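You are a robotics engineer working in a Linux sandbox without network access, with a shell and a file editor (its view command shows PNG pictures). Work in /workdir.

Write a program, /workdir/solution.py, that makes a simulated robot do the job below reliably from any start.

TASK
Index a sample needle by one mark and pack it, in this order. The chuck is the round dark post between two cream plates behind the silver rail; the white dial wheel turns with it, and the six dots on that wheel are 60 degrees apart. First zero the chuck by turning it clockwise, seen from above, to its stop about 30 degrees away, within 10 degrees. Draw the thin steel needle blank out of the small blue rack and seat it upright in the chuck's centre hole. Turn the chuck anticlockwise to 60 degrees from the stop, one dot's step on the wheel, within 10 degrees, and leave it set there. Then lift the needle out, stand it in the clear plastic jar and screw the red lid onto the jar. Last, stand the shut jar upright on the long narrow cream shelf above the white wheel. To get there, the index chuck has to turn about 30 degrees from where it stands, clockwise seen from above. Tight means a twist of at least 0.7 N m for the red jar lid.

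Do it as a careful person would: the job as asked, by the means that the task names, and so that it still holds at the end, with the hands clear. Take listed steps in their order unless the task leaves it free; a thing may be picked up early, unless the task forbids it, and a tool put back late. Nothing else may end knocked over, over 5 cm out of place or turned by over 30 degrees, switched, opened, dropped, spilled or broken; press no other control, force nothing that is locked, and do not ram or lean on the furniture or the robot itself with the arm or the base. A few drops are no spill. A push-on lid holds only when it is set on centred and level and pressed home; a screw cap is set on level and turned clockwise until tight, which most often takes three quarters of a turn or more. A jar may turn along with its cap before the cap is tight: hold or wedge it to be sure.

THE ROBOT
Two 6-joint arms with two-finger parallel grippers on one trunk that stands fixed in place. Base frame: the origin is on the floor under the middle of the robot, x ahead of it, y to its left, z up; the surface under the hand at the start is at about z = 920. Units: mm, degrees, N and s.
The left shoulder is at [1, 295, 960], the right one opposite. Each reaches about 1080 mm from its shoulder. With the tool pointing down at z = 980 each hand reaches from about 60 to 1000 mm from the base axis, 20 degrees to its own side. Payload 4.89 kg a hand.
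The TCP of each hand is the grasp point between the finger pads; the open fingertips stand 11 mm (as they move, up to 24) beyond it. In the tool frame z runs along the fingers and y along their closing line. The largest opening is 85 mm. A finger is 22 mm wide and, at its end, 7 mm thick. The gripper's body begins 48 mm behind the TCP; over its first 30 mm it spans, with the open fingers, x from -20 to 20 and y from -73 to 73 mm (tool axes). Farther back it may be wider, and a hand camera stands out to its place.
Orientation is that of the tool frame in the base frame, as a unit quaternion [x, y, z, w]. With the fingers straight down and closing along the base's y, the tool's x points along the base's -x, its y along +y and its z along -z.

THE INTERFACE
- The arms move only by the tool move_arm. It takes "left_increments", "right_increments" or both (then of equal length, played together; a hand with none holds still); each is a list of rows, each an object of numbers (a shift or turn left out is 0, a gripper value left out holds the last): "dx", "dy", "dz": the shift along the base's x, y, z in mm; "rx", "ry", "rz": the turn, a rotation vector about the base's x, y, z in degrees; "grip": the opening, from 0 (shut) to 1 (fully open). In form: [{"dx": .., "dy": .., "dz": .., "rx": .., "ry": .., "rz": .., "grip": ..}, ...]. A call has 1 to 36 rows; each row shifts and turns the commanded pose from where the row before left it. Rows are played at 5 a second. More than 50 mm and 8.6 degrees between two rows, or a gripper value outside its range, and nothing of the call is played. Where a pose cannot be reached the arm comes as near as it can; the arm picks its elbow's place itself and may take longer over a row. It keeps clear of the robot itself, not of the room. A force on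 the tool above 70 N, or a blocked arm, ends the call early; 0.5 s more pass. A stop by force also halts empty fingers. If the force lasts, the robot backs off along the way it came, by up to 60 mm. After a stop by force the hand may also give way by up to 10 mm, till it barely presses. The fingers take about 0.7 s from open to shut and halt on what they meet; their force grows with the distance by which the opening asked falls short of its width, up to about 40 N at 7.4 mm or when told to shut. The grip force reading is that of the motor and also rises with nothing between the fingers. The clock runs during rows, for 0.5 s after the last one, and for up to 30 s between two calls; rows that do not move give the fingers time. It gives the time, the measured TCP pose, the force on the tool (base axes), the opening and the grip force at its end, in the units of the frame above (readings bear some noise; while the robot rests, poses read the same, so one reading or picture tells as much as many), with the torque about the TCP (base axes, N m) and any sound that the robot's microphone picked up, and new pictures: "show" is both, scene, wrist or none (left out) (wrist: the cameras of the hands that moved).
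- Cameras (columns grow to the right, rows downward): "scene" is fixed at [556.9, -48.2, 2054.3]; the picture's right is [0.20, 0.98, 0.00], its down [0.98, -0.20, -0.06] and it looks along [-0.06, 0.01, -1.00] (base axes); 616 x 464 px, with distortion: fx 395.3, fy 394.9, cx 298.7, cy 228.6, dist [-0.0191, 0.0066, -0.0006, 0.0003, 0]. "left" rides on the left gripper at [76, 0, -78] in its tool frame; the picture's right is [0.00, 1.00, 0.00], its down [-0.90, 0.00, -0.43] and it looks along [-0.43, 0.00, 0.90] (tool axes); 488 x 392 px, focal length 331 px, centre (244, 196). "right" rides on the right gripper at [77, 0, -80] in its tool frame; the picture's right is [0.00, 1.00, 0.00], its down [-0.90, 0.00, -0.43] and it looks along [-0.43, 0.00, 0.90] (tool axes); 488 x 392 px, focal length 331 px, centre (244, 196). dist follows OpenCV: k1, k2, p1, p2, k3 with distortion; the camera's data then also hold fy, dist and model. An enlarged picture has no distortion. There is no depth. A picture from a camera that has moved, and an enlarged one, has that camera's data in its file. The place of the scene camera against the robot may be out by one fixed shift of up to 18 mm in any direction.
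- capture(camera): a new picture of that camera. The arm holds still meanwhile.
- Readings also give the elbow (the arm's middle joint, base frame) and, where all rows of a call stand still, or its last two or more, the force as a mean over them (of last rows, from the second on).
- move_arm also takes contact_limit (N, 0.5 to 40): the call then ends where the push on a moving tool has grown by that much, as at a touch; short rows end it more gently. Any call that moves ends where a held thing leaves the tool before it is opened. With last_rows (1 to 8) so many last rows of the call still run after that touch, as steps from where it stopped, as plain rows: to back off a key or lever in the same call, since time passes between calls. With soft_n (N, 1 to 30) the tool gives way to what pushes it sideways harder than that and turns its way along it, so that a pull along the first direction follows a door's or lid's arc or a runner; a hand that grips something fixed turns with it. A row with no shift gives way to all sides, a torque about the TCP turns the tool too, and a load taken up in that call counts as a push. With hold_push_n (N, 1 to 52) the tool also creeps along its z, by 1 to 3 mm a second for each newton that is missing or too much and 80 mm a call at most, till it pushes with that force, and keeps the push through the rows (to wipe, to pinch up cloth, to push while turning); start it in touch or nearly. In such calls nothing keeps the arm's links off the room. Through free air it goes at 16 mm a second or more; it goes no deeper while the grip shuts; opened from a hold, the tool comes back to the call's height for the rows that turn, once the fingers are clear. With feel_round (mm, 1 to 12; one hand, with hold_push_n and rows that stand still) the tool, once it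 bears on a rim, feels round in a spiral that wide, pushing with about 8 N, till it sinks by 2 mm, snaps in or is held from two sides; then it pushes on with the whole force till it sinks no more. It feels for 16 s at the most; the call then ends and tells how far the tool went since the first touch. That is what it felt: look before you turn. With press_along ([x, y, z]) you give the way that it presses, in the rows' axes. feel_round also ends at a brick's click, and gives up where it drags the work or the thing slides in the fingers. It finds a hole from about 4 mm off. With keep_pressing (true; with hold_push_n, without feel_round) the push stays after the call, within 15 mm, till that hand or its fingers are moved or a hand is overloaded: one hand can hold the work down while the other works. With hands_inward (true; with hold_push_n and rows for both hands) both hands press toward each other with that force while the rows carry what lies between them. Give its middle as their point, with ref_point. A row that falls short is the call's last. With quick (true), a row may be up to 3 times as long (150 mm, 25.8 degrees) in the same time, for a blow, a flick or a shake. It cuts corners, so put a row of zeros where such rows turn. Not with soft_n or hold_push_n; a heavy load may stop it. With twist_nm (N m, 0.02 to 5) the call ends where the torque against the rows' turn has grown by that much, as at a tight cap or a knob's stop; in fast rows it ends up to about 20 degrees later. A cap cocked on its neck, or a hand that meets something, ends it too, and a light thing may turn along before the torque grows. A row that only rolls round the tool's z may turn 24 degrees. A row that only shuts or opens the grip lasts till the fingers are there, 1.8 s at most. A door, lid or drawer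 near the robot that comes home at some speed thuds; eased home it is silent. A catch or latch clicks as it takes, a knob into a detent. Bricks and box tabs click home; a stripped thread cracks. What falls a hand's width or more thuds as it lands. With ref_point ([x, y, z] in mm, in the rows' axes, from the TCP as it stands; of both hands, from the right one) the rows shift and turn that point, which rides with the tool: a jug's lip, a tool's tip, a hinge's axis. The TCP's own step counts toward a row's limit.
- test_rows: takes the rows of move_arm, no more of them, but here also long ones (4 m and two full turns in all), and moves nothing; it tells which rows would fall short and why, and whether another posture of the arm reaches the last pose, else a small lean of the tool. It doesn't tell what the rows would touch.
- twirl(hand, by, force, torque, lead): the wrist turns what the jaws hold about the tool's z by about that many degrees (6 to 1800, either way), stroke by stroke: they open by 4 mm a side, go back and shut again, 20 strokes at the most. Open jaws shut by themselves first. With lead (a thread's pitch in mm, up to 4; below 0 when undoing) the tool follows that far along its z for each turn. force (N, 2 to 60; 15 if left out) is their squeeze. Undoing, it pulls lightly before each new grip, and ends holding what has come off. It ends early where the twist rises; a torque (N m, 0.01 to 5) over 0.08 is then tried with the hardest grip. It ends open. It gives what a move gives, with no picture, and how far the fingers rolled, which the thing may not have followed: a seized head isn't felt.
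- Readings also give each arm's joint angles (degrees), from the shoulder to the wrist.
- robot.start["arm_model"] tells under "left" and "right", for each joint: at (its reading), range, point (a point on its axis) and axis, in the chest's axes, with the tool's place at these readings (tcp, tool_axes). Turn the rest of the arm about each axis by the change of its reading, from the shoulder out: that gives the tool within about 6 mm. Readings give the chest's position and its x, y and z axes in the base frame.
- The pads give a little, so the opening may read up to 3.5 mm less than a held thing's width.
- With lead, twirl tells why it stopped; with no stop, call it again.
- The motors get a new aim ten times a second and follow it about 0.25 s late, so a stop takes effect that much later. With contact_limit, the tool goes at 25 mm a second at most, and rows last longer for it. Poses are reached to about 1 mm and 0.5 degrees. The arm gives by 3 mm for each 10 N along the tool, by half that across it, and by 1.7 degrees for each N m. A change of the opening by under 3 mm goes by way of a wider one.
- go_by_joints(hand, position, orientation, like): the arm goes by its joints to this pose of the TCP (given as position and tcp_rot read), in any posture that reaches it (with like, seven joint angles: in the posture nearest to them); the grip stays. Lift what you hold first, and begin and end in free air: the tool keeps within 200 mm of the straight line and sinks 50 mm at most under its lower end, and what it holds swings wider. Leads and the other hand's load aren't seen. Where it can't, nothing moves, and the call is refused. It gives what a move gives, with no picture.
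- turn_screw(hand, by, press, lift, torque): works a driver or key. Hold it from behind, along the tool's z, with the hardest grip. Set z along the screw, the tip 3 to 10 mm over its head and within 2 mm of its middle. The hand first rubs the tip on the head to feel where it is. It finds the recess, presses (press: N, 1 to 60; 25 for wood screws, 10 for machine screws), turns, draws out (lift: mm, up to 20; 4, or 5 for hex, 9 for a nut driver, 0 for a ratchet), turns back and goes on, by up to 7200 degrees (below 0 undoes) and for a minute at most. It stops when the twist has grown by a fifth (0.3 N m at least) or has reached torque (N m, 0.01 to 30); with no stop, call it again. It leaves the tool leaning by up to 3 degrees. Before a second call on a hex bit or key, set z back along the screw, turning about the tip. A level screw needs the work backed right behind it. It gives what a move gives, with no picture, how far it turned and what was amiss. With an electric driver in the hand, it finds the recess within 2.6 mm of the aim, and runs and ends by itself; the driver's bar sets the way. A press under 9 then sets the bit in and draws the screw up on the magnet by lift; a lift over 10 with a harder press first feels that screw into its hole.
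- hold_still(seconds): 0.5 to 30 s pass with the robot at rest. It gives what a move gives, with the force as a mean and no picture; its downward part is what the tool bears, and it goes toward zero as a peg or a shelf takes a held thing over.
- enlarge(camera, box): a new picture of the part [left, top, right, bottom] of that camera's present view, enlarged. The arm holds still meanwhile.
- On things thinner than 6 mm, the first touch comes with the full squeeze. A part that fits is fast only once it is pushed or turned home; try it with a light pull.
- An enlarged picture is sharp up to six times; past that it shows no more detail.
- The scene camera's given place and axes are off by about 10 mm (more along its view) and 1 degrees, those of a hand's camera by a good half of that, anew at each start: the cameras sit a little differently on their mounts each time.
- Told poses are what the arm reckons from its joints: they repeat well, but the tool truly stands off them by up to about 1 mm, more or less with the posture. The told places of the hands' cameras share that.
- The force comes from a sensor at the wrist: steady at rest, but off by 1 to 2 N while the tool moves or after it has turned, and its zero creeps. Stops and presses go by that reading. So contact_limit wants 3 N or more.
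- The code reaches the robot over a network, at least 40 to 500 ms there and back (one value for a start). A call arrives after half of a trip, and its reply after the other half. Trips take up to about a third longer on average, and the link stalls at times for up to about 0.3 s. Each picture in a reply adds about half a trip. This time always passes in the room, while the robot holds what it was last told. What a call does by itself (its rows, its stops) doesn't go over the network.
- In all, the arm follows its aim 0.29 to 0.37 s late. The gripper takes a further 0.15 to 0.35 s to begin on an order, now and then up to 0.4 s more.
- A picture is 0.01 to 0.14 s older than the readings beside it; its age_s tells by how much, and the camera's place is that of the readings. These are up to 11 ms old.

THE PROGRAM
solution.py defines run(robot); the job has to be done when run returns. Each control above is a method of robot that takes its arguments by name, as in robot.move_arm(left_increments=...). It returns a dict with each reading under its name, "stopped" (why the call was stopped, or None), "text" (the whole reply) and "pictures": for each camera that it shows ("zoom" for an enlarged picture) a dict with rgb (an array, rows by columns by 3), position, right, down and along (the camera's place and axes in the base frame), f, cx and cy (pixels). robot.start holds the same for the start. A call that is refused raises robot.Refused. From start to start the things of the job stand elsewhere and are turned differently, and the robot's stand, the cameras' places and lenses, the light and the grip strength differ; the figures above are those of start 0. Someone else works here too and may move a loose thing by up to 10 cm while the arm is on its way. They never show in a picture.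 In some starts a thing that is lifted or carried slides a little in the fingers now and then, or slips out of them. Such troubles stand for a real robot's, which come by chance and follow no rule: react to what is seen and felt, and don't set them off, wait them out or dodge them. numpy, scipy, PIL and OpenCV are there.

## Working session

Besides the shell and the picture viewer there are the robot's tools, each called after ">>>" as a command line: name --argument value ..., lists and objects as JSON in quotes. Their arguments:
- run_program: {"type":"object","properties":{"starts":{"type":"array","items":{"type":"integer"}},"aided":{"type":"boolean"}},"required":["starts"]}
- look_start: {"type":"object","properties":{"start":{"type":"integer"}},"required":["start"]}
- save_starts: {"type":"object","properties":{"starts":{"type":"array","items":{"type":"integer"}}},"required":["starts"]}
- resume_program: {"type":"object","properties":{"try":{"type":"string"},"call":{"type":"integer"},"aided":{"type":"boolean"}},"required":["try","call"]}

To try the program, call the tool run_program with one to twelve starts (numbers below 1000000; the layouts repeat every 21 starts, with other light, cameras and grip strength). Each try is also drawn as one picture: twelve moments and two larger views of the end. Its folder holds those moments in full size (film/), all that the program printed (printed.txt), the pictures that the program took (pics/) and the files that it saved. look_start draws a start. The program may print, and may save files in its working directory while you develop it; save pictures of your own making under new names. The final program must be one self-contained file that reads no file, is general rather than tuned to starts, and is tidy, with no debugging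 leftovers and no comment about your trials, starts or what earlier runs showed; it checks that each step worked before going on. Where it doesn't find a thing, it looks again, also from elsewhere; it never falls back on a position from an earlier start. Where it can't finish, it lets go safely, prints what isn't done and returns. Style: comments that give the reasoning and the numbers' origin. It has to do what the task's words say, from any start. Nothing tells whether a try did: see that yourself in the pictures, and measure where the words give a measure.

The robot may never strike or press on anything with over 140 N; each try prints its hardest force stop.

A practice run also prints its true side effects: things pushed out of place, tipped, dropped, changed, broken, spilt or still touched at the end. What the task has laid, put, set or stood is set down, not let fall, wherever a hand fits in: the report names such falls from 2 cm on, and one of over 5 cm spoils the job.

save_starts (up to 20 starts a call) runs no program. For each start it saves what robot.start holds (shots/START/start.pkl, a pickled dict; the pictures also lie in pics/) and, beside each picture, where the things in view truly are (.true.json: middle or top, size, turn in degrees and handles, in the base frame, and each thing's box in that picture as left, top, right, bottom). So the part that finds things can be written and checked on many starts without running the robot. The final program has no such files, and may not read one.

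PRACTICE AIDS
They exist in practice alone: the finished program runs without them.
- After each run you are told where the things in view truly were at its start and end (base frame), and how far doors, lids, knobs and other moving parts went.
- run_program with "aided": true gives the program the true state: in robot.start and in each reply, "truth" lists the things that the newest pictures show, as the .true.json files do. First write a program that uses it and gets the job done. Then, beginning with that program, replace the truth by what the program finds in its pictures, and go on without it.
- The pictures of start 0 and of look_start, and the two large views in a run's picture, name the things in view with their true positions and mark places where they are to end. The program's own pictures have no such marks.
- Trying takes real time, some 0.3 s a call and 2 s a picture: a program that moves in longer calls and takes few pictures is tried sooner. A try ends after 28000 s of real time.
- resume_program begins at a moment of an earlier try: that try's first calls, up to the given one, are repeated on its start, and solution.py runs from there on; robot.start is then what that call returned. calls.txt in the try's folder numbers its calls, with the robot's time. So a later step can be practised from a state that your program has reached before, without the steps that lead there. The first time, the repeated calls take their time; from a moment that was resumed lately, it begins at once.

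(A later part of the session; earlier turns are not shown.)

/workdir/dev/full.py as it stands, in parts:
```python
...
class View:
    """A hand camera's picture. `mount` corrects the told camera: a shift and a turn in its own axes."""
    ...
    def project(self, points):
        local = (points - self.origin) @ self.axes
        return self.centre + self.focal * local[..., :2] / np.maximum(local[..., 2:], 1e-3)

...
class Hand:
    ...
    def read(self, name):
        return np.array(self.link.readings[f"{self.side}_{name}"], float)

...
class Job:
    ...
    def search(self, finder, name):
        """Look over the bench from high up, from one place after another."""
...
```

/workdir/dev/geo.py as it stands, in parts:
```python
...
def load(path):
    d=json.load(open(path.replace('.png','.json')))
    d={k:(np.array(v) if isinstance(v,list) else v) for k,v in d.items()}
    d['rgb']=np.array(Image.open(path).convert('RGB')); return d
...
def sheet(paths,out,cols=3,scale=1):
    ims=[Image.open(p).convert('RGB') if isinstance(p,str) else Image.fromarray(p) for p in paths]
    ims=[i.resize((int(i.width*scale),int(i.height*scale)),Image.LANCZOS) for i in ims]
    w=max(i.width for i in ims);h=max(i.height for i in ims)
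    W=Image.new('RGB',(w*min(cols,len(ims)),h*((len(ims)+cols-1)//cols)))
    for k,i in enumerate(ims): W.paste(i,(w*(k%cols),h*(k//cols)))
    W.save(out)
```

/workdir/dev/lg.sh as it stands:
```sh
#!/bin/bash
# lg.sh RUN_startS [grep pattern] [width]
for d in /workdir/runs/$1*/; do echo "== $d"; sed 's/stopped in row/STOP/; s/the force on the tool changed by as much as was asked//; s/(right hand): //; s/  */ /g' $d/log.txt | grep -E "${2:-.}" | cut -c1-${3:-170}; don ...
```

```bash
cd /workdir/dev && ./lg.sh 035 'TROUBLE' 120; ./lg.sh 035_start3 | sed -n '/TROUBLE/,$p' | grep -v 'enlarge\|capture' | head -75
```

```text
== /workdir/runs/035_start10/
!!! TROUBLE the needle does not meet the chuck
== /workdir/runs/035_start14/
!!! TROUBLE what the right hand held has slipped out
!!! TROUBLE the needle is not to be seen
!!! TROUBLE the thing is not to be seen
== /workdir/runs/035_start15/
!!! TROUBLE what the right hand held has slipped out
!!! TROUBLE the needle is not to be seen
!!! TROUBLE the needle is not to be seen
!!! TROUBLE the needle is not to be seen
!!! TROUBLE the needle is not to be seen
== /workdir/runs/035_start16/
!!! TROUBLE what the right hand held has slipped out
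== /workdir/runs/035_start18/
!!! TROUBLE what the right hand held has slipped out
== /workdir/runs/035_start3/
!!! TROUBLE what the right hand held has slipped out
!!! TROUBLE what the right hand held has slipped out
!!! TROUBLE what the right hand held has slipped out
!!! TROUBLE the left hand missed the needle
!!! TROUBLE what the right hand held has slipped out
== /workdir/runs/035_start4/
!!! TROUBLE what the right hand held has slipped out
== /workdir/runs/035_start9/
!!! TROUBLE what the right hand held has slipped out
!!! TROUBLE what the right hand held has slipped out
39 62.0s seat_needle>search r [ 416.8 95.9 1229.9] F[-1.4 0.3 -1.7] Mz -0.02 o3.9 j6 -1 
40 64.1s seat_needle>search r [ 370.9 -0.1 1309.5] F[ 0.3 2.1 -2.2] Mz -0.02 o3.9 j6 39 
 find_open_jar [334.2 -26.7 920. ] 
42 66.4s needle_in_rack>hover_over r [ 448.1 99.1 1229.9] F[ 0.6 1.2 -1.5] Mz 0.03 o3.9 j6 41 
 find_rack [449.1 98.9 -0.3] 
44 68.9s needle_in_rack>sight_needle r [ 448.9 99.3 1110.3] F[ 2.1 4.3 -2.9] Mz 0.03 o23.9 j6 86 
 trace_needle ([411.5 98.5 969. ] [ 407.7 96.9 1033. ] 0.35) 
 trace_needle ([437.4 99.2 969. ] [ 434.9 97.1 1033. ] 0.08) 
 trace_needle ([461.4 99.2 969. ] [ 456.4 92.6 1033. ] 0.06) 
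 trace_needle ([485.1 98.6 969. ] [ 485.2 98.8 1033. ] 0.10) 
46 72.5s needle_in_rack>sight_needle r [ 449. 99.4 1110.1] F[-1.4 0.3 -1. ] Mz -0.01 o23.9 j6 -3 
 trace_needle ([411.4 99.6 969. ] [ 406.7 101. 1033. ] 0.52) 
 trace_needle ([436.8 99.2 969. ] [ 437.2 98.9 1033. ] 0.07) 
 trace_needle ([460.8 99.2 969. ] [ 455. 105.8 1033. ] 0.07) 
 trace_needle ([485.9 97.4 969. ] [ 490.4 90.4 1033. ] 0.10) 
 = sight_needle ([411.7 99.4 965. ] [-0.1 0.1 1. ])
48 74.7s seat_needle>draw_needle r [ 403.4 111.7 1075.3] F[-0.2 0.2 -0.9] Mz 0.0 o23.9 j6 3 
 trace_needle ([410.8 100.4 968.9] [ 408.1 105.8 1032.6] 0.53) 
50 76.8s draw_needle>pinch_needle r [ 405. 110.4 1058.5] F[-0.7 0.6 0.9] Mz 0.03 o23.9 j6 3 
51 78.8s pinch_needle>grip r [ 405. 110.4 1058.5] F[-0.7 0.5 1. ] Mz 0.03 o3.2 j6 3 
52 81.0s seat_needle>draw_needle r [ 402.3 115.6 1123.7] F[-0.2 0. -0.4] Mz 0.02 o0.0 j6 4 STOP 8 the held thing left the tool 
 TRUE needle blank [415. 102. 986. 3.] -83.0 
53 82.8s draw_needle>release r [ 401.4 115.4 1123.4] F[-1.3 -0.1 0.2] Mz 0.03 o3.9 j6 4 
!!! TROUBLE what the right hand held has slipped out
54 84.6s seat_needle>search r [ 401.1 114.9 1229.4] F[-0.6 -0.2 0.9] Mz 0.01 o3.9 j6 0 
55 86.7s seat_needle>search r [ 369.8 0.2 1309.8] F[ 0.7 2.6 -0.9] Mz 0.0 o3.9 j6 39 
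 find_open_jar [334.3 -26.7 920. ] 
57 89.0s needle_in_rack>hover_over r [ 449.6 98.8 1229.6] F[ 1.2 1.3 -0.4] Mz 0.0 o3.9 j6 41 
 find_rack [449.3 97.8 -0.3] 
59 91.5s needle_in_rack>sight_needle r [ 449.1 97.9 1110.5] F[ 2.8 4.1 -2.4] Mz 0.03 o23.9 j6 87 
 trace_needle ([415.6 98.9 969. ] [ 418.7 100.1 1033. ] 0.44) 
 trace_needle ([437.8 98.3 969. ] [ 433.5 94.7 1033. ] 0.06) 
 trace_needle ([461.7 98.3 969. ] [ 457.7 93.1 1033. ] 0.04) 
 trace_needle ([485.3 97.6 969. ] [ 485.9 98.6 1033. ] 0.09) 
61 95.4s needle_in_rack>sight_needle r [ 449.1 97.9 1110.6] F[-1.2 0.2 0.9] Mz 0.02 o23.9 j6 -4 
 trace_needle ([413.8 97.9 969. ] [ 414.4 97.7 1033. ] 0.53) 
 trace_needle ([436.8 98.3 969. ] [ 438.2 97.3 1033. ] 0.08) 
 trace_needle ([460.8 98.4 969. ] [ 454.8 105.2 1033. ] 0.07) 
 trace_needle ([484.4 99.1 969. ] [ 490.5 89.5 1033. ] 0.11) 
 = sight_needle ([414.5 100. 965. ] [0. 0.1 1. ])
63 97.3s seat_needle>draw_needle r [ 417.9 105.6 1075.1] F[-0.2 0. 0.2] Mz 0.04 o23.9 j6 -1 
 trace_needle ([414.6 100.2 969. ] [ 416.6 103.2 1032.9] 0.54) 
65 99.6s draw_needle>pinch_needle r [ 416.7 104.6 1058.8] F[-1.1 0.4 0.6] Mz -0.01 o23.9 j6 -1 
66 101.6s pinch_needle>grip r [ 416.7 104.6 1058.8] F[-0.5 -0.1 0.1] Mz 0.0 o3.2 j6 -1 
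67 104.5s seat_needle>draw_needle r [ 414.9 99.9 1230. ] F[-0.3 -0.3 0.6] Mz -0.01 o3.2 j6 -1 
68 107.7s push_needle_in>sight_tip r [ 545.7 -183.2 1230.6] F[ 0.9 1.6 -0.2] Mz -0.01 o0.0 j6 11 STOP 10 the held thing left the tool {'heard': 'thud'}
 TRUE needle blank [ 508. -215. 944. 68.] 73.0 
69 109.7s sight_tip>release r [ 545.7 -183.2 1230.6] F[ 1.2 1.9 -0.5] Mz -0.01 o3.9 j6 11 
!!! TROUBLE what the right hand held has slipped out
70 112.3s seat_needle>search r [ 370.2 -0.4 1309.5] F[ 1.5 2. -0.1] Mz -0.02 o3.9 j6 38 
 find_open_jar [334.1 -26.6 920. ] 
72 114.5s needle_in_rack>hover_over r [ 448.5 97.8 1230.1] F[ 1.7 1.5 -0.4] Mz 0.01 o3.9 j6 41 
 find_rack [449.6 98.4 -0.2] 
74 117.1s needle_in_rack>sight_needle r [ 449.8 98.3 1109.5] F[ 2.7 3.7 -0.9] Mz 0.01 o23.9 j6 87 
 trace_needle ([414.5 98.8 969. ] [ 407.6 96.2 1033. ] 0.06) 
 trace_needle ([438.1 98.8 969. ] [ 432.9 94.4 1033. ] 0.07) 
 trace_needle ([461.8 98.6 969. ] [ 455.5 90.4 1033. ] 0.05) 
 trace_needle ([485.8 98.6 969. ] [ 486. 98.9 1033. ] 0.09) 
76 121.0s needle_in_rack>sight_needle r [ 449.8 98.3 1109.6] F[-0.5 -0.3 0.7] Mz 0.01 o23.9 j6 -4 
 trace_needle ([412.7 98.8 969. ] [ 422.3 96. 1033. ] 0.05) 
 trace_needle ([437.1 98.7 969. ] [ 439.3 97.3 1033. ] 0.08) 
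 trace_needle ([461.1 98.9 969. ] [ 458.1 102.3 1033. ] 0.06) 
 trace_needle ([486.6 96.7 969. ] [ 490.9 90.1 1033. ] 0.10) 
 = sight_needle None
78 123.0s seat_needle>needle_in_chuck r [ 449.4 98.1 1229.7] F[-0.2 -0.1 0.4] Mz -0.02 o23.9 j6 -4 
79 126.1s seat_needle>needle_in_chuck r [ 685.4 -183.5 1230.2] F[ 0.7 1.9 -0.2] Mz -0.01 o23.9 j6 9 
80 129.7s needle_in_chuck>sight_needle r [ 685.8 -183.2 1183. ] F[ 3.9 5.1 -2.2] Mz 0.0 o23.9 j6 104 
 trace_needle ([ 684.9 -183.7 1043. ] [ 694.9 -184.2 1107. ] 0.09) 
82 133.1s needle_in_chuck>sight_needle r [ 684.6 -183.7 1184.4] F[ 2. 1.3 -0.3] Mz 0.0 o23.9 j6 24 
 trace_needle ([ 684.9 -183.9 1043. ] [ 683.9 -188.2 1107. ] 0.05) 
 = sight_needle None
84 134.6s pick_up_needle>hover_over r [ 683.8 -183.3 1229.9] F[ 1.5 2.6 -0.7] Mz -0.02 o23.9 j6 24 
85 137.9s hover_over>search r [ 371. 0.9 1310. ] F[ 1.9 0.8 -0.7] Mz -0.02 o23.9 j6 39 
 = find_fallen_needle [ 515.5 -225.4 -22. ]
```

```bash
cd /workdir/dev && ./lg.sh 035_start3 | sed -n '/^85 /,$p' | grep -v 'enlarge\|capture\|trace_needle\|find_rack\|sight_needle\|find_open' | sed 's/Mz [-0-9.]* //' | head -75; grep -c 'left the tool' /workdir/runs/0[23]*/log.txt | grep -v ':0'
```

```text
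85 137.9s hover_over>search r [ 371. 0.9 1310. ] F[ 1.9 0.8 -0.7] o23.9 j6 39 
 = find_fallen_needle [ 515.5 -225.4 -22. ]
87 140.9s pick_up_needle>hover_over r [ 515.6 -225.8 1229.8] F[ 0.8 3. -0.4] o23.9 j6 8 
 = find_fallen_needle [ 511.9 -215.1 -14.5]
89 142.9s pick_up_needle>line_up_with r [ 511.8 -214.2 1120.8] F[ 2.7 2.7 -0.5] o23.9 j6 23 
 = find_fallen_needle [ 515.2 -217.5 -15.8]
91 144.7s rescue_needle>pick_up_needle r [ 487.9 -210.1 1121.1] F[ 1.7 1.9 -0.1] o14.0 j6 29 
92 146.4s rescue_needle>pick_up_needle r [ 488.2 -209.9 1003.8] F[ 1. 1.4 -0.3] o14.0 j6 29 
93 152.3s pick_up_needle>feel r [ 488. -210.2 946.6] F[0.8 0.3 0.3] o14.0 j6 29 STOP 26 
94 153.5s rescue_needle>pick_up_needle r [ 488. -210.1 946.5] F[-0.9 -1.2 10.4] o14.0 j6 29 
95 155.7s pick_up_needle>grip r [ 487.5 -210.7 946.3] F[-3.3 -2.5 11.1] o2.8 j6 29 
96 156.8s rescue_needle>pick_up_needle r [ 488.1 -210.1 946.6] F[-0.4 0.1 1. ] o2.8 j6 29 
97 159.8s rescue_needle>roll_over r [ 487.7 -210.4 1193.7] F[ 0.7 0.1 -0.3] o2.8 j6 29 
98 162.3s rescue_needle>roll_over r [ 380.1 -106.4 1196. ] F[-0.5 -2.6 1.7] o2.8 j6 -18 
99 167.1s roll_over>swing_left l [ 220. 114. 1302.1] F[ 3.2 -0.6 0.2] o85.1 j6 0 
100 170.6s rescue_needle>roll_over l [ 361.3 -1.8 1169.3] F[1.9 2. 1.2] o42.8 j6 -90 
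101 172.8s rescue_needle>roll_over l [ 422.4 -53.2 1169.6] F[2.6 1.6 1. ] o42.8 j6 -90 
102 174.8s roll_over>release l [ 422.4 -53.2 1169.6] F[2.6 1.7 1.1] o0.0 j6 -90 
103 176.5s roll_over>release r [ 380.2 -106.1 1196. ] F[-1. -1.8 2. ] o12.0 j6 -18 {'heard': 'thud'}
 TRUE needle blank [428. -71. 922. 90.] 138.0 
104 179.1s rescue_needle>roll_over r [ 380.1 -105.7 1355.5] F[-1.7 -2.1 0.3] o12.0 j6 -15 
105 180.4s roll_over>grip l [ 422.4 -53.2 1169.6] F[2.3 1.6 0.7] o0.0 j6 -90 
106 182.2s grip>release l [ 422.4 -53.2 1169.6] F[2.4 1.5 1. ] o16.8 j6 -90 
!!! TROUBLE the left hand missed the needle
107 187.4s park_left>swing_left l [ 220.3 114.3 1302.1] F[ 3. -0.4 0. ] o16.8 j6 0 
108 192.2s park_left>swing_left l [ 380. 549.3 1302.8] F[2.3 1.9 0.9] o16.8 j6 0 
109 194.3s seat_needle>search r [ 369.9 0.4 1310.3] F[-0.1 0.7 -0.6] o12.0 j6 38 
111 196.6s needle_in_rack>hover_over r [ 449.4 98.2 1229.7] F[-0.3 0.8 -0.1] o12.0 j6 41 
117 204.6s seat_needle>needle_in_chuck r [ 448.8 99.2 1230.3] F[-1.2 -0.9 1.7] o23.9 j6 -3 
118 207.7s seat_needle>needle_in_chuck r [ 684.7 -183.4 1229.9] F[ 0.6 -0.1 0.3] o23.9 j6 9 
123 216.2s pick_up_needle>hover_over r [ 683.9 -183.8 1230. ] F[ 1.2 0.6 -0.5] o23.9 j6 24 
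124 219.4s hover_over>search r [ 370.2 0.1 1310.6] F[ 0.1 0. -0.6] o23.9 j6 39 
 = find_fallen_needle [427.5 -72.5 47.5]
126 221.4s pick_up_needle>hover_over r [ 427.8 -72. 1230.5] F[-0.4 0.3 0.2] o23.9 j6 28 
 = find_fallen_needle [428. -71.9 47.3]
128 223.9s pick_up_needle>line_up_with r [ 428.1 -72.3 1119.9] F[-1.4 -1.8 1.5] o23.9 j6 -19 
 = find_fallen_needle [427.8 -71.3 47.5]
130 225.7s rescue_needle>pick_up_needle r [ 398.2 -102.8 1119.9] F[-0.8 -2. 1.5] o14.0 j6 -25 
131 227.5s rescue_needle>pick_up_needle r [ 398.5 -103.1 1003.6] F[-0.5 -2.4 2.1] o14.0 j6 -25 
132 233.3s pick_up_needle>feel r [ 398.4 -103.4 946.7] F[-0.8 0.7 0. ] o14.0 j6 -25 STOP 26 
133 234.5s rescue_needle>pick_up_needle r [ 398.4 -103.5 946.6] F[-2.6 -0.3 11.9] o14.0 j6 -25 
134 236.2s pick_up_needle>grip r [ 398. -103.2 946.4] F[-4.6 0.3 11.8] o2.8 j6 -25 
135 237.4s rescue_needle>pick_up_needle r [ 398. -103.3 946.7] F[-0.7 0.5 0.8] o2.8 j6 -25 
136 238.5s rescue_needle>roll_over r [ 397.9 -103.2 951.1] F[-0.3 0.2 -0.4] o0.0 j6 -25 STOP 3 the held thing left the tool 
137 240.0s roll_over>release r [ 398.1 -103.2 951.1] F[-1.3 0.3 -0.2] o3.9 j6 -25 
!!! TROUBLE what the right hand held has slipped out
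138 242.6s let_go r [ 397.8 -103.5 1230.2] F[ 0.1 1.1 -0.2] o3.9 j6 -22 
real 317
/workdir/runs/022_start2005/log.txt:1
/workdir/runs/025_start2108/log.txt:1
/workdir/runs/025_start2112/log.txt:1
/workdir/runs/030_start2108/log.txt:6
/workdir/runs/031_start2108/log.txt:3
/workdir/runs/032_start2108/log.txt:1
/workdir/runs/033_start4203/log.txt:1
/workdir/runs/035_start3/log.txt:3
```

```bash
cd /workdir/dev && for s in 9 4 ; do ./lg.sh 035_start$s | sed -n '/TROUBLE/,$p' | grep -v 'enlarge\|capture\|trace_needle\|find_rack\|sight_needle\|find_open\|hover\|search\|needle_in_ch' | sed 's/Mz [-0-9.]* //' | head -42; echo; done
```

```text
!!! TROUBLE what the right hand held has slipped out
 = find_fallen_needle [ 465.9 -132.6 -1.4]
 = find_fallen_needle [ 465.9 -132.8 -1.3]
72 122.7s pick_up_needle>line_up_with r [ 466.3 -132.9 1119.6] F[0. 0.4 1. ] o24.0 j6 21 
 = find_fallen_needle [ 467. -132.7 -1.3]
74 124.5s rescue_needle>pick_up_needle r [ 462.9 -133. 1119.8] F[ 0.4 -0.6 0.8] o13.9 j6 24 
75 126.3s rescue_needle>pick_up_needle r [ 463.5 -132.6 1004.2] F[-0.2 -0.6 1. ] o13.9 j6 24 
76 132.2s pick_up_needle>feel r [ 463.6 -132.5 946.4] F[0.2 0.5 0.9] o13.9 j6 24 STOP 26 
77 133.4s rescue_needle>pick_up_needle r [ 463.5 -132.4 946.3] F[-1.4 -1.1 11.6] o13.9 j6 24 
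78 135.6s pick_up_needle>grip r [ 463.6 -131.9 946.1] F[-2. 0. 11.] o3.1 j6 24 
79 136.8s rescue_needle>pick_up_needle r [ 463.7 -131.8 946.2] F[0.2 0.3 0.2] o3.1 j6 24 
80 139.8s rescue_needle>roll_over r [ 463.3 -132. 1193.8] F[-0.3 0.3 -1. ] o3.1 j6 24 
81 142.0s rescue_needle>roll_over r [ 397.6 -90.1 1195.1] F[0. 1.4 1.9] o3.1 j6 -17 
82 146.8s roll_over>swing_left l [ 219.9 114.3 1302.5] F[ 1.2 0.1 -4.2] o85.2 j6 0 
83 150.2s rescue_needle>roll_over l [ 361.2 -0.8 1170.8] F[ 0.3 1.7 -3. ] o42.8 j6 -90 
84 152.4s rescue_needle>roll_over l [ 422.9 -53.7 1169.7] F[ 0.4 2. -2.8] o42.8 j6 -90 
85 154.4s roll_over>release l [ 422.9 -53.7 1169.7] F[ 0.2 1.8 -2.7] o2.9 j6 -90 
86 156.2s roll_over>release r [ 397.6 -90.1 1195.2] F[-0.7 1.5 1. ] o12.0 j6 -17 
87 158.8s rescue_needle>roll_over r [ 397.9 -89.3 1355. ] F[0. 1.4 0.4] o12.0 j6 -14 
88 160.2s roll_over>grip l [ 422.8 -53.7 1169.7] F[ 0.3 1.8 -2.7] o2.9 j6 -90 
89 164.2s rescue_needle>roll_over l [ 423.2 -53.1 1171. ] F[ 1.2 -0.2 -4.1] o2.9 j6 -2 
 TRUE needle blank [ 430. -60. 1214. 1.] -8.0 
90 165.5s stand_needle_in_jar>rescue_needle r [ 429.7 -60.3 1319.2] F[-0.2 1.6 1.1] o0.0 j6 -13 
91 169.2s rescue_needle>feel r [ 429.9 -60.5 1296. ] F[-0.2 0.2 0.6] o0.0 j6 -13 STOP 15 
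92 170.5s stand_needle_in_jar>rescue_needle r [ 430. -60.4 1301.1] F[ 0.1 0.1 -0.2] o0.0 j6 -13 
 TRUE needle blank [ 429. -60. 1212. 1.] -8.0 in tool [ 0.4 1.1 89.1]
93 172.5s rescue_needle>release r [ 429.9 -60.4 1301.1] F[-0.2 0.4 -0.3] o24.0 j6 -13 
94 174.4s rescue_needle>pinch_needle r [ 429.9 -60.5 1285.2] F[0.2 0.4 0.2] o24.0 j6 -13 
95 176.5s pinch_needle>grip r [ 429.9 -60.5 1285.2] F[0. 0. 0.3] o3.1 j6 -13 
96 178.9s park_left>release l [ 423. -53.3 1169.5] F[ 1. -0.4 -3.6] o85.2 j6 -2 
97 180.6s rescue_needle>park_left l [ 376.4 -2.1 1178.3] F[ 1.1 -0.8 -3.4] o85.2 j6 -2 
98 183.0s park_left>swing_left l [ 226.4 118.3 1302.6] F[ 1. 0. -4.5] o85.2 j6 0 
99 187.8s park_left>swing_left l [ 380.3 549.8 1300.5] F[ 0.9 1. -4.2] o85.2 j6 0 
102 191.7s stand_needle_in_jar r [ 399.4 103.7 1220.2] F[ 0.3 -1.4 -1.6] o3.1 j6 45 
103 193.7s stand_needle_in_jar r [ 398.6 103.2 1112. ] F[-0.1 -0.9 -1.4] o3.1 j6 45 
105 197.3s stand_needle_in_jar>feel r [ 398.5 103. 1064.9] F[ 0.2 0.4 -0.2] o3.1 j6 45 
106 198.8s stand_needle_in_jar>release r [ 398.5 103.1 1064.9] F[-0.1 0.4 -0.2] o7.9 j6 45 
 TRUE needle blank [398. 102. 984. 1.] -49.0 in tool [ 0.2 -1.1 80.9]
107 200.3s stand_needle_in_jar r [ 398.9 103.4 1073.1] F[ 0.4 0.2 -0.9] o7.9 j6 45 
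 TRUE needle blank [405. 94. 983. 11.] -49.0 in tool [-6.5 -9.4 90.1]
108 202.1s stand_needle_in_jar>release r [ 398.9 103.4 1073. ] F[ 0.2 0.1 -0.6] o0.0 j6 45 
109 204.9s stand_needle_in_jar r [ 398.8 103.3 1138.2] F[ 0.2 0.3 -0.6] o0.0 j6 45 

!!! TROUBLE what the right hand held has slipped out
 = find_fallen_needle [433. 64. -62.1]
 = find_fallen_needle [435.9 57.6 -61.9]
59 87.9s pick_up_needle>line_up_with r [ 435.5 57.3 1121.4] F[ 0.7 1.9 -1. ] o24.0 j6 101 
 = find_fallen_needle [439.7 49.1 -62.1]
61 89.5s rescue_needle>pick_up_needle r [ 438.7 52.3 1121.7] F[ 1.3 2.1 -2. ] o14.1 j6 109 
62 91.1s rescue_needle>pick_up_needle r [ 438.3 52.3 1003.5] F[ 0.5 2.1 -1.3] o14.1 j6 109 
63 96.9s pick_up_needle>feel r [438.9 52.3 946.6] F[1. 0.3 0.1] o14.1 j6 109 STOP 26 
64 97.9s rescue_needle>pick_up_needle r [438.9 52.3 946.5] F[-0.5 -2. 11.4] o14.1 j6 109 
65 100.2s pick_up_needle>grip r [438.5 53.1 946.3] F[-0.7 -1.9 11.2] o3.3 j6 109 
66 101.2s rescue_needle>pick_up_needle r [438.8 52.4 946.5] F[0. 0.7 0.1] o3.3 j6 109 
67 104.0s rescue_needle>roll_over r [ 438.2 52.2 1193.8] F[-0.1 0. -1.2] o3.3 j6 109 
68 107.7s rescue_needle>roll_over r [ 398. -88.4 1195.6] F[-0.3 -1.5 1.1] o2.9 j6 -16 
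69 112.5s roll_over>swing_left l [ 220.2 114.6 1300.8] F[ 0.2 -0.3 8.6] o85.1 j6 0 
70 115.9s rescue_needle>roll_over l [ 361.8 -1.8 1169.9] F[3. 1.3 3.4] o43.1 j6 -90 
71 117.9s rescue_needle>roll_over l [ 422.8 -53.1 1169.5] F[2.5 1.2 3.2] o43.1 j6 -90 
72 119.8s roll_over>release l [ 422.8 -53.1 1169.8] F[3.1 0.9 4.3] o2.9 j6 -90 
73 121.4s roll_over>release r [ 397.9 -88.4 1196.1] F[-0.2 -1.2 1. ] o12.1 j6 -16 
 TRUE needle blank [ 400. -87. 1169. 90.] -48.0 in tool [ 7. -0.2 26.3]
74 123.9s rescue_needle>roll_over r [ 398.1 -88.8 1355.3] F[-1. -2.3 1.4] o12.1 j6 -14 
75 125.1s roll_over>grip l [ 422.9 -52.9 1169.6] F[2.5 1. 3.5] o2.9 j6 -90 
76 129.0s rescue_needle>roll_over l [ 422.7 -52.5 1170.3] F[ 0. -0.3 9. ] o2.9 j6 -2 
 TRUE needle blank [ 429. -59. 1210. 180.] -116.0 
77 130.2s seat_needle>rescue_needle r [ 430. -59.7 1318.8] F[-0.7 -2.6 1.4] o0.0 j6 -13 
78 134.1s rescue_needle>feel r [ 430. -59.6 1292.3] F[-0.3 0.9 0.9] o0.0 j6 -13 STOP 17 
79 135.2s seat_needle>rescue_needle r [ 430.1 -59.8 1297.6] F[-0.2 0.5 -0.5] o0.0 j6 -13 
80 137.0s rescue_needle>release r [ 430.1 -59.8 1297.6] F[-0.3 0.3 -0.4] o24.0 j6 -13 
81 138.9s rescue_needle>pinch_needle r [ 430.1 -59.6 1281.4] F[ 0.9 -0.4 0.7] o24.0 j6 -13 
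82 140.7s pinch_needle>grip r [ 430. -59.6 1281.4] F[ 0.7 -0.3 0.7] o3.3 j6 -13 
83 143.2s park_left>release l [ 422.3 -52.3 1168.7] F[-0.4 -0.3 9.4] o84.7 j6 -2 
84 144.8s rescue_needle>park_left l [ 375.8 -1. 1178. ] F[ 0.1 -0.1 8.9] o84.7 j6 -2 
85 147.1s park_left>swing_left l [ 227.2 118.1 1301.6] F[ 0.9 -0.2 8.7] o84.7 j6 0 
86 151.7s park_left>swing_left l [ 380. 550.7 1301.9] F[0.7 1.4 6.7] o84.7 j6 0 
87 153.8s push_needle_in>sight_tip r [ 542.3 -133.1 1228.9] F[ 0.4 1.1 -0.5] o3.3 j6 17 
 find_tip [244.2 151.4] 
 = sight_tip ([ 78.7 -3.2 -70.7] [-0.4 0. 1. ])
89 155.8s seat_needle>push_needle_in r [ 684.6 -132.5 1192.5] F[ 0.2 0.6 -0.1] o3.3 j6 14 
 find_bore [ 684.8 -133. 1039. ] 
91 157.0s push_needle_in>settle r [ 685. -133.2 1189.4] F[0.6 0.8 0.3] o3.3 j6 14 
92 158.0s push_needle_in>settle r [ 685. -133.4 1187.2] F[0.5 1. 0.3] o3.3 j6 14 
93 159.1s push_needle_in>settle r [ 685. -132.1 1185.2] F[0.6 1. 0.2] o3.3 j6 14 
94 160.1s push_needle_in>settle r [ 685.7 -132.8 1182.1] F[0. 1.2 0.1] o3.3 j6 14 
```

```bash
cd /workdir/dev && python3 - <<'E'
import glob
from geo import *
g=lambda s:[x for x in sorted(glob.glob(f'/workdir/runs/035_start{s}/pics/*_right.png'))]
a=g(15);b=g(14);c=g(3)
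print(len(c),[x[-13:] for x in c])
sheet([a[-1],a[-3],b[-1],c[-7],c[-6],c[-8]],'m.png',3,1.0)
E
./lg.sh 035_start15 'TRUE needle|TROUBLE|left the' | head; ./lg.sh 035_start14 'TRUE needle|left the' | head; ./lg.sh 035_start16 'TRUE needle|left the' | head -6; ./lg.sh 035_start18 'TRUE needle|left the' | head -6
```

```text
20 ['000_right.png', '005_right.png', '025_right.png', '029_right.png', '031_right.png', '033_right.png', '051_right.png', '053_right.png', '070_right.png', '072_right.png', '088_right.png', '091_right.png', '107_right.png', '109_right.png', '111_right.png', '136_right.png', '138_right.png', '153_right.png', '155_right.png', '158_right.png']
== /workdir/runs/035_start15/
 TRUE needle blank [366. 116. 986. 3.] -90.0 
 TRUE needle jar [311. 25. 994. 0.] 172.0 
 TRUE needle blank [ 613. -134. 971. 33.] -129.0 
!!! TROUBLE what the right hand held has slipped out
!!! TROUBLE the needle is not to be seen
!!! TROUBLE the needle is not to be seen
!!! TROUBLE the needle is not to be seen
!!! TROUBLE the needle is not to be seen
== /workdir/runs/035_start14/
 TRUE needle blank [440. 148. 986. 3.] -90.0 
 TRUE needle jar [452. -60. 994. 0.] 2.0 
 TRUE needle blank [ 725. -145. 1079. 46.] -116.0 in tool [-41.6 -1.5 114. ]
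 TRUE needle blank [ 730. -160. 1064. 65.] -126.0 
== /workdir/runs/035_start16/
 TRUE needle blank [366. 141. 986. 3.] -90.0 
 TRUE needle jar [ 462. -142. 994. 0.] -65.0 
 TRUE needle blank [367. 144. 986. 4.] -100.0 
 TRUE needle blank [ 685. -185. 1059. 3.] -55.0 in tool [ 0.6 -1.7 73.2]
 TRUE needle blank [ 462. -142. 984. 0.] -40.0 in tool [ 1.2 0.4 80.4]
== /workdir/runs/035_start18/
 TRUE needle blank [416. 174. 986. 3.] -90.0 
 TRUE needle jar [399. 15. 994. 0.] 65.0 
 TRUE needle blank [398. 14. 984. 0.] -121.0 in tool [ 0.6 -1.1 81.3]
```

View /workdir/dev/m.png

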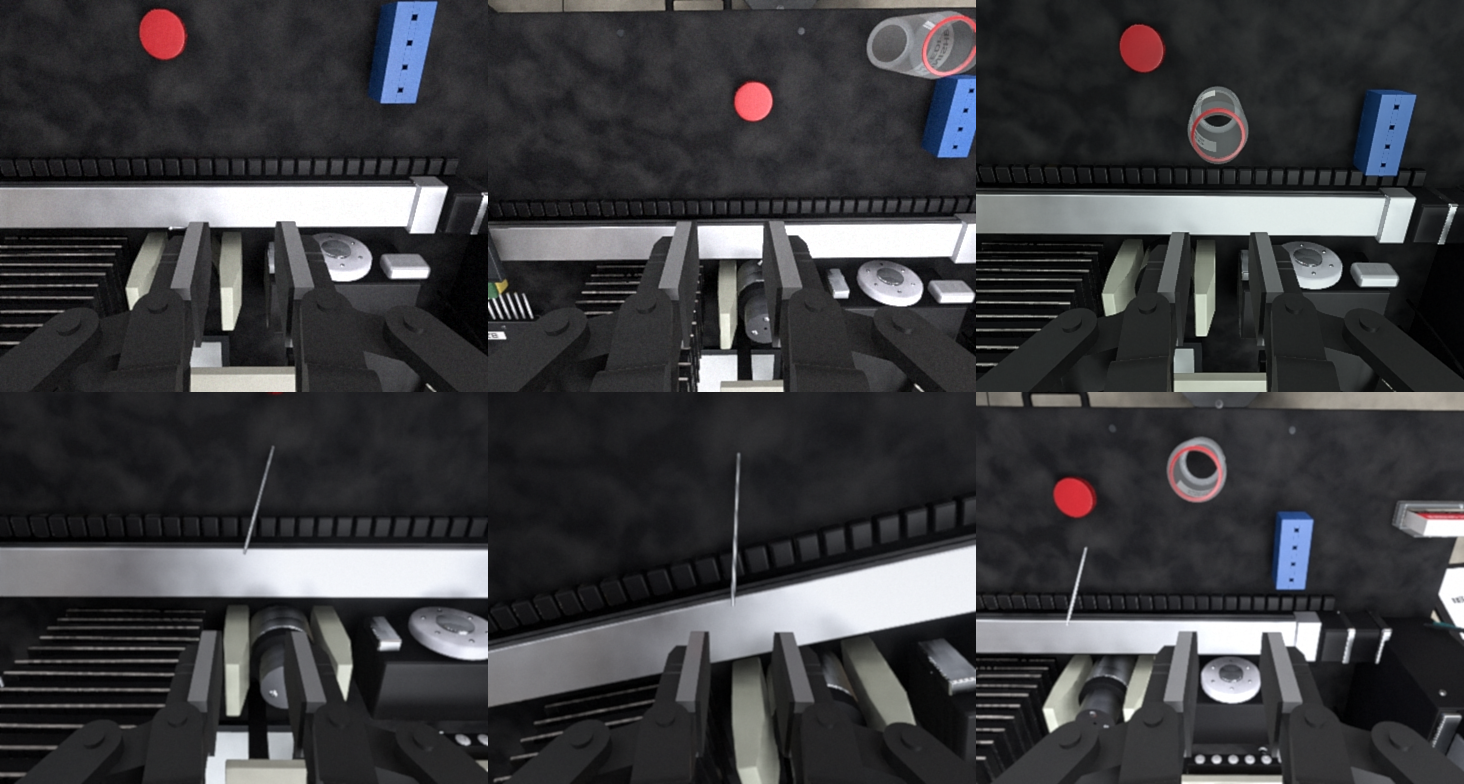

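```bash
cd /workdir/dev && cat > lib.py <<'E'
import full as F,pickle,glob,re,json,sys
from geo import *
np.set_printoptions(precision=2,suppress=True,linewidth=200)
def views(d,pat):
    """(call number, View with the logged mount, seen, job attrs) for the picture calls whose log line matches"""
    L=open(d+'/log.txt').read().split('\n');s=pickle.load(open(d+'/state.pkl','rb'))
    calls=[l for l in L if re.match(r'\d+ .*(capture|enlarge)$',l)]
    f=[x for x in sorted(glob.glob(d+'/pics/*.png')) if '000_' not in x]
    out=[]
    for l,p in zip(calls,f):
        if re.search(pat,l):
            n=int(l.split()[0]);a,seen,hs=pickle.loads(s[n-1])
            out.append((n,F.View(load(p),hs[1]['mount']),seen,a))
    return out
runs=lambda p:sorted(glob.glob(f'/workdir/runs/{p}*'))
E
python3 - <<'E'
from lib import *
ims=[]
for d in runs('034'):
    n,v,seen,a=views(d,'take_lid>hover_over')[0]
    c=v.project(seen['find_open_jar']+70*F.Z).astype(int)
    ims.append(v.picture['rgb'][c[1]-70:c[1]+70,c[0]-55:c[0]+55])
sheet(ims,'m.png',6,2.2)
E
```

```text
Traceback (most recent call last):
  File "<stdin>", line 5, in <module>
KeyError: 'find_open_jar'
```

View /workdir/dev/m.png

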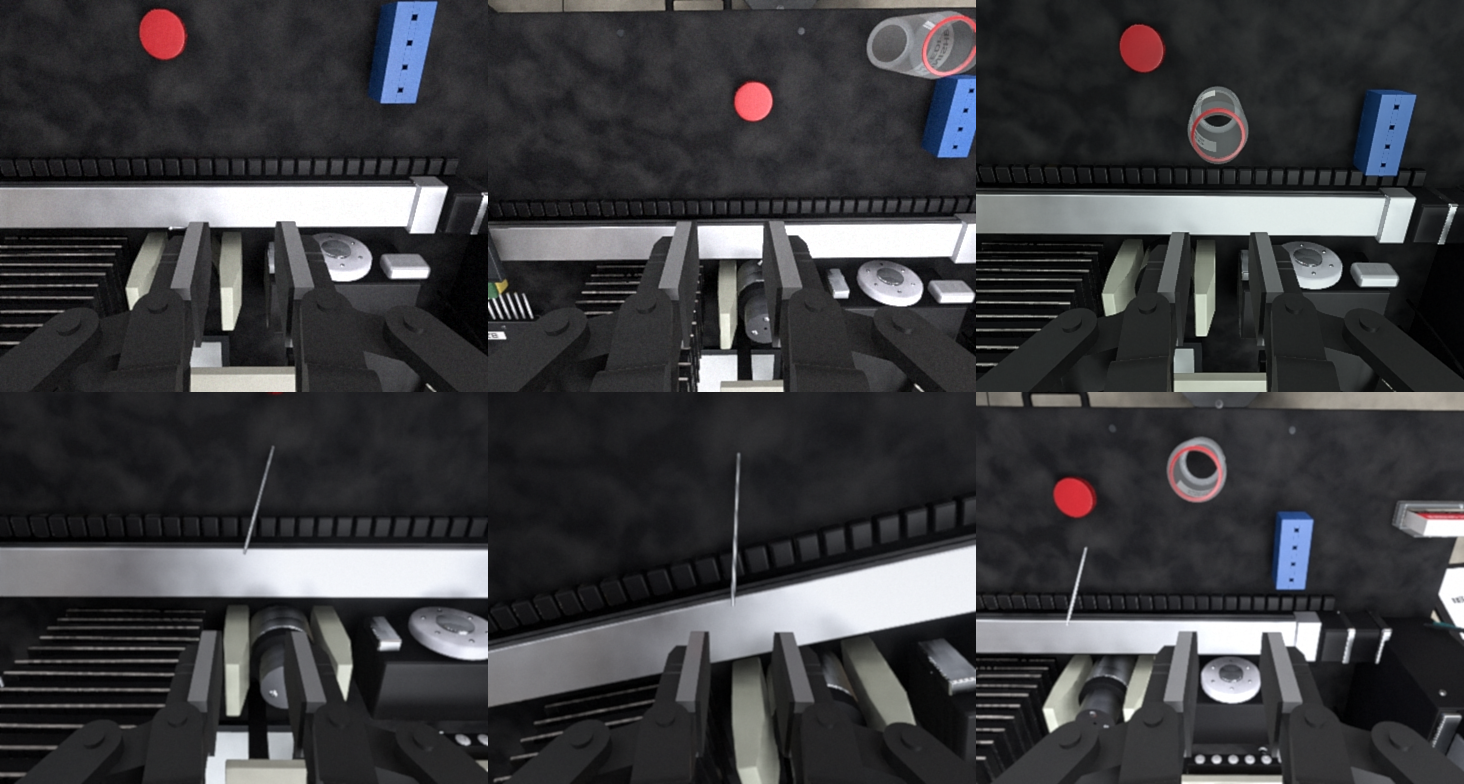

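```bash
cd /workdir/dev && python3 - <<'E'
from lib import *
ims=[]
for d in runs('034'):
    n,v,seen,a=views(d,r'\d set_lid_on enlarge')[0]
    ims.append(v.picture['rgb'])
for d in runs('034')[:8]:
    n,v,seen,a=views(d,'take_lid>hover_over')[0]
    ims.append(cv2.resize(v.picture['rgb'][70:210,157:331],(488,392),interpolation=cv2.INTER_CUBIC))
sheet(ims,'m.png',5,.55)
E
```

```text
Traceback (most recent call last):
  File "<stdin>", line 4, in <module>
IndexError: list index out of range
```

View /workdir/dev/m.png

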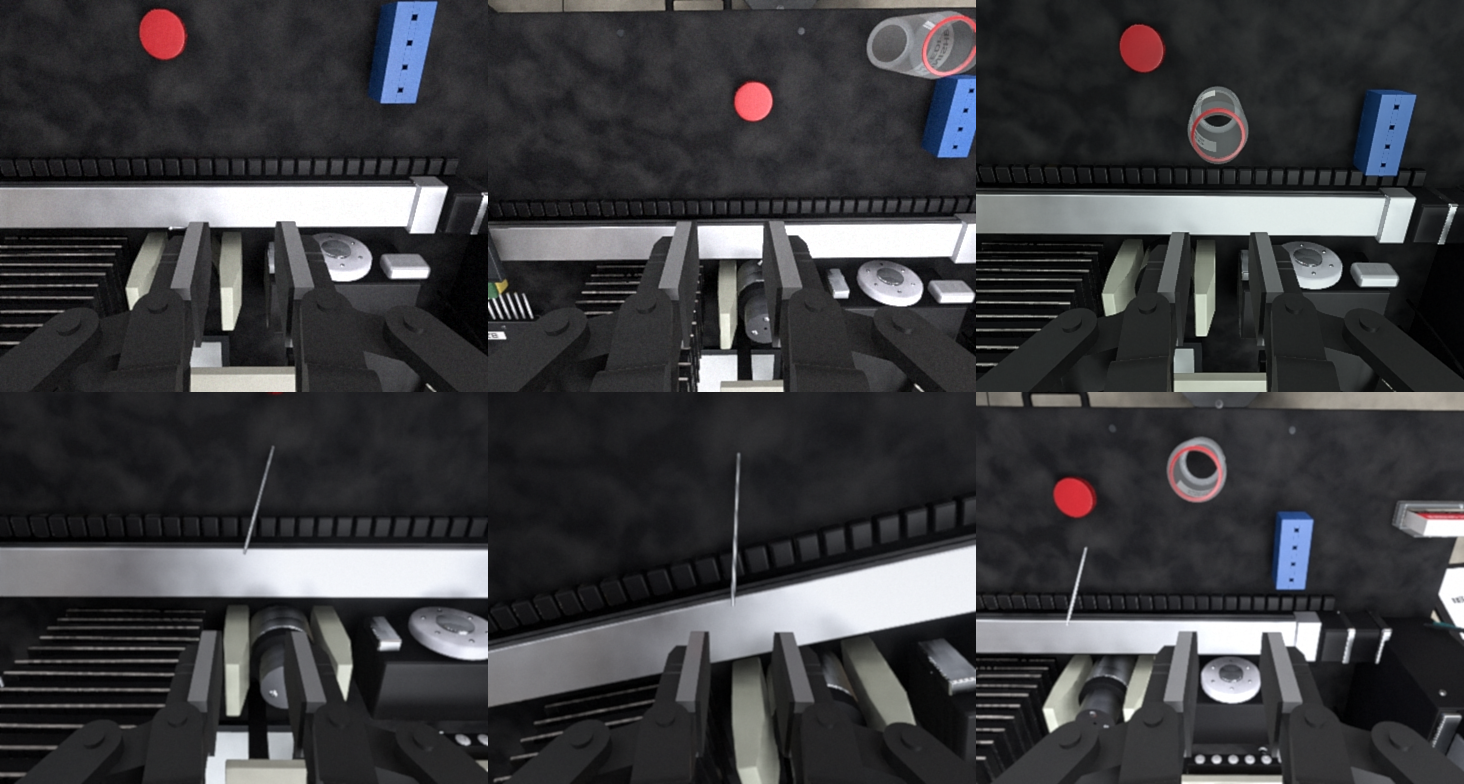

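```bash
cd /workdir/dev && rm m.png; python3 - <<'E'
from lib import *
ims=[]
for d in runs('034'):
    n,v,seen,a=views(d,r'set_lid_on>confirm')[0]
    ims.append(v.picture['rgb'])
for d in runs('034')[:8]:
    n,v,seen,a=views(d,'take_lid>hover_over')[0]
    ims.append(cv2.resize(v.picture['rgb'][70:210,157:331],(488,392),interpolation=cv2.INTER_CUBIC))
sheet(ims,'m.png',5,.55)
E
ls m.png
```

```text
m.png
```

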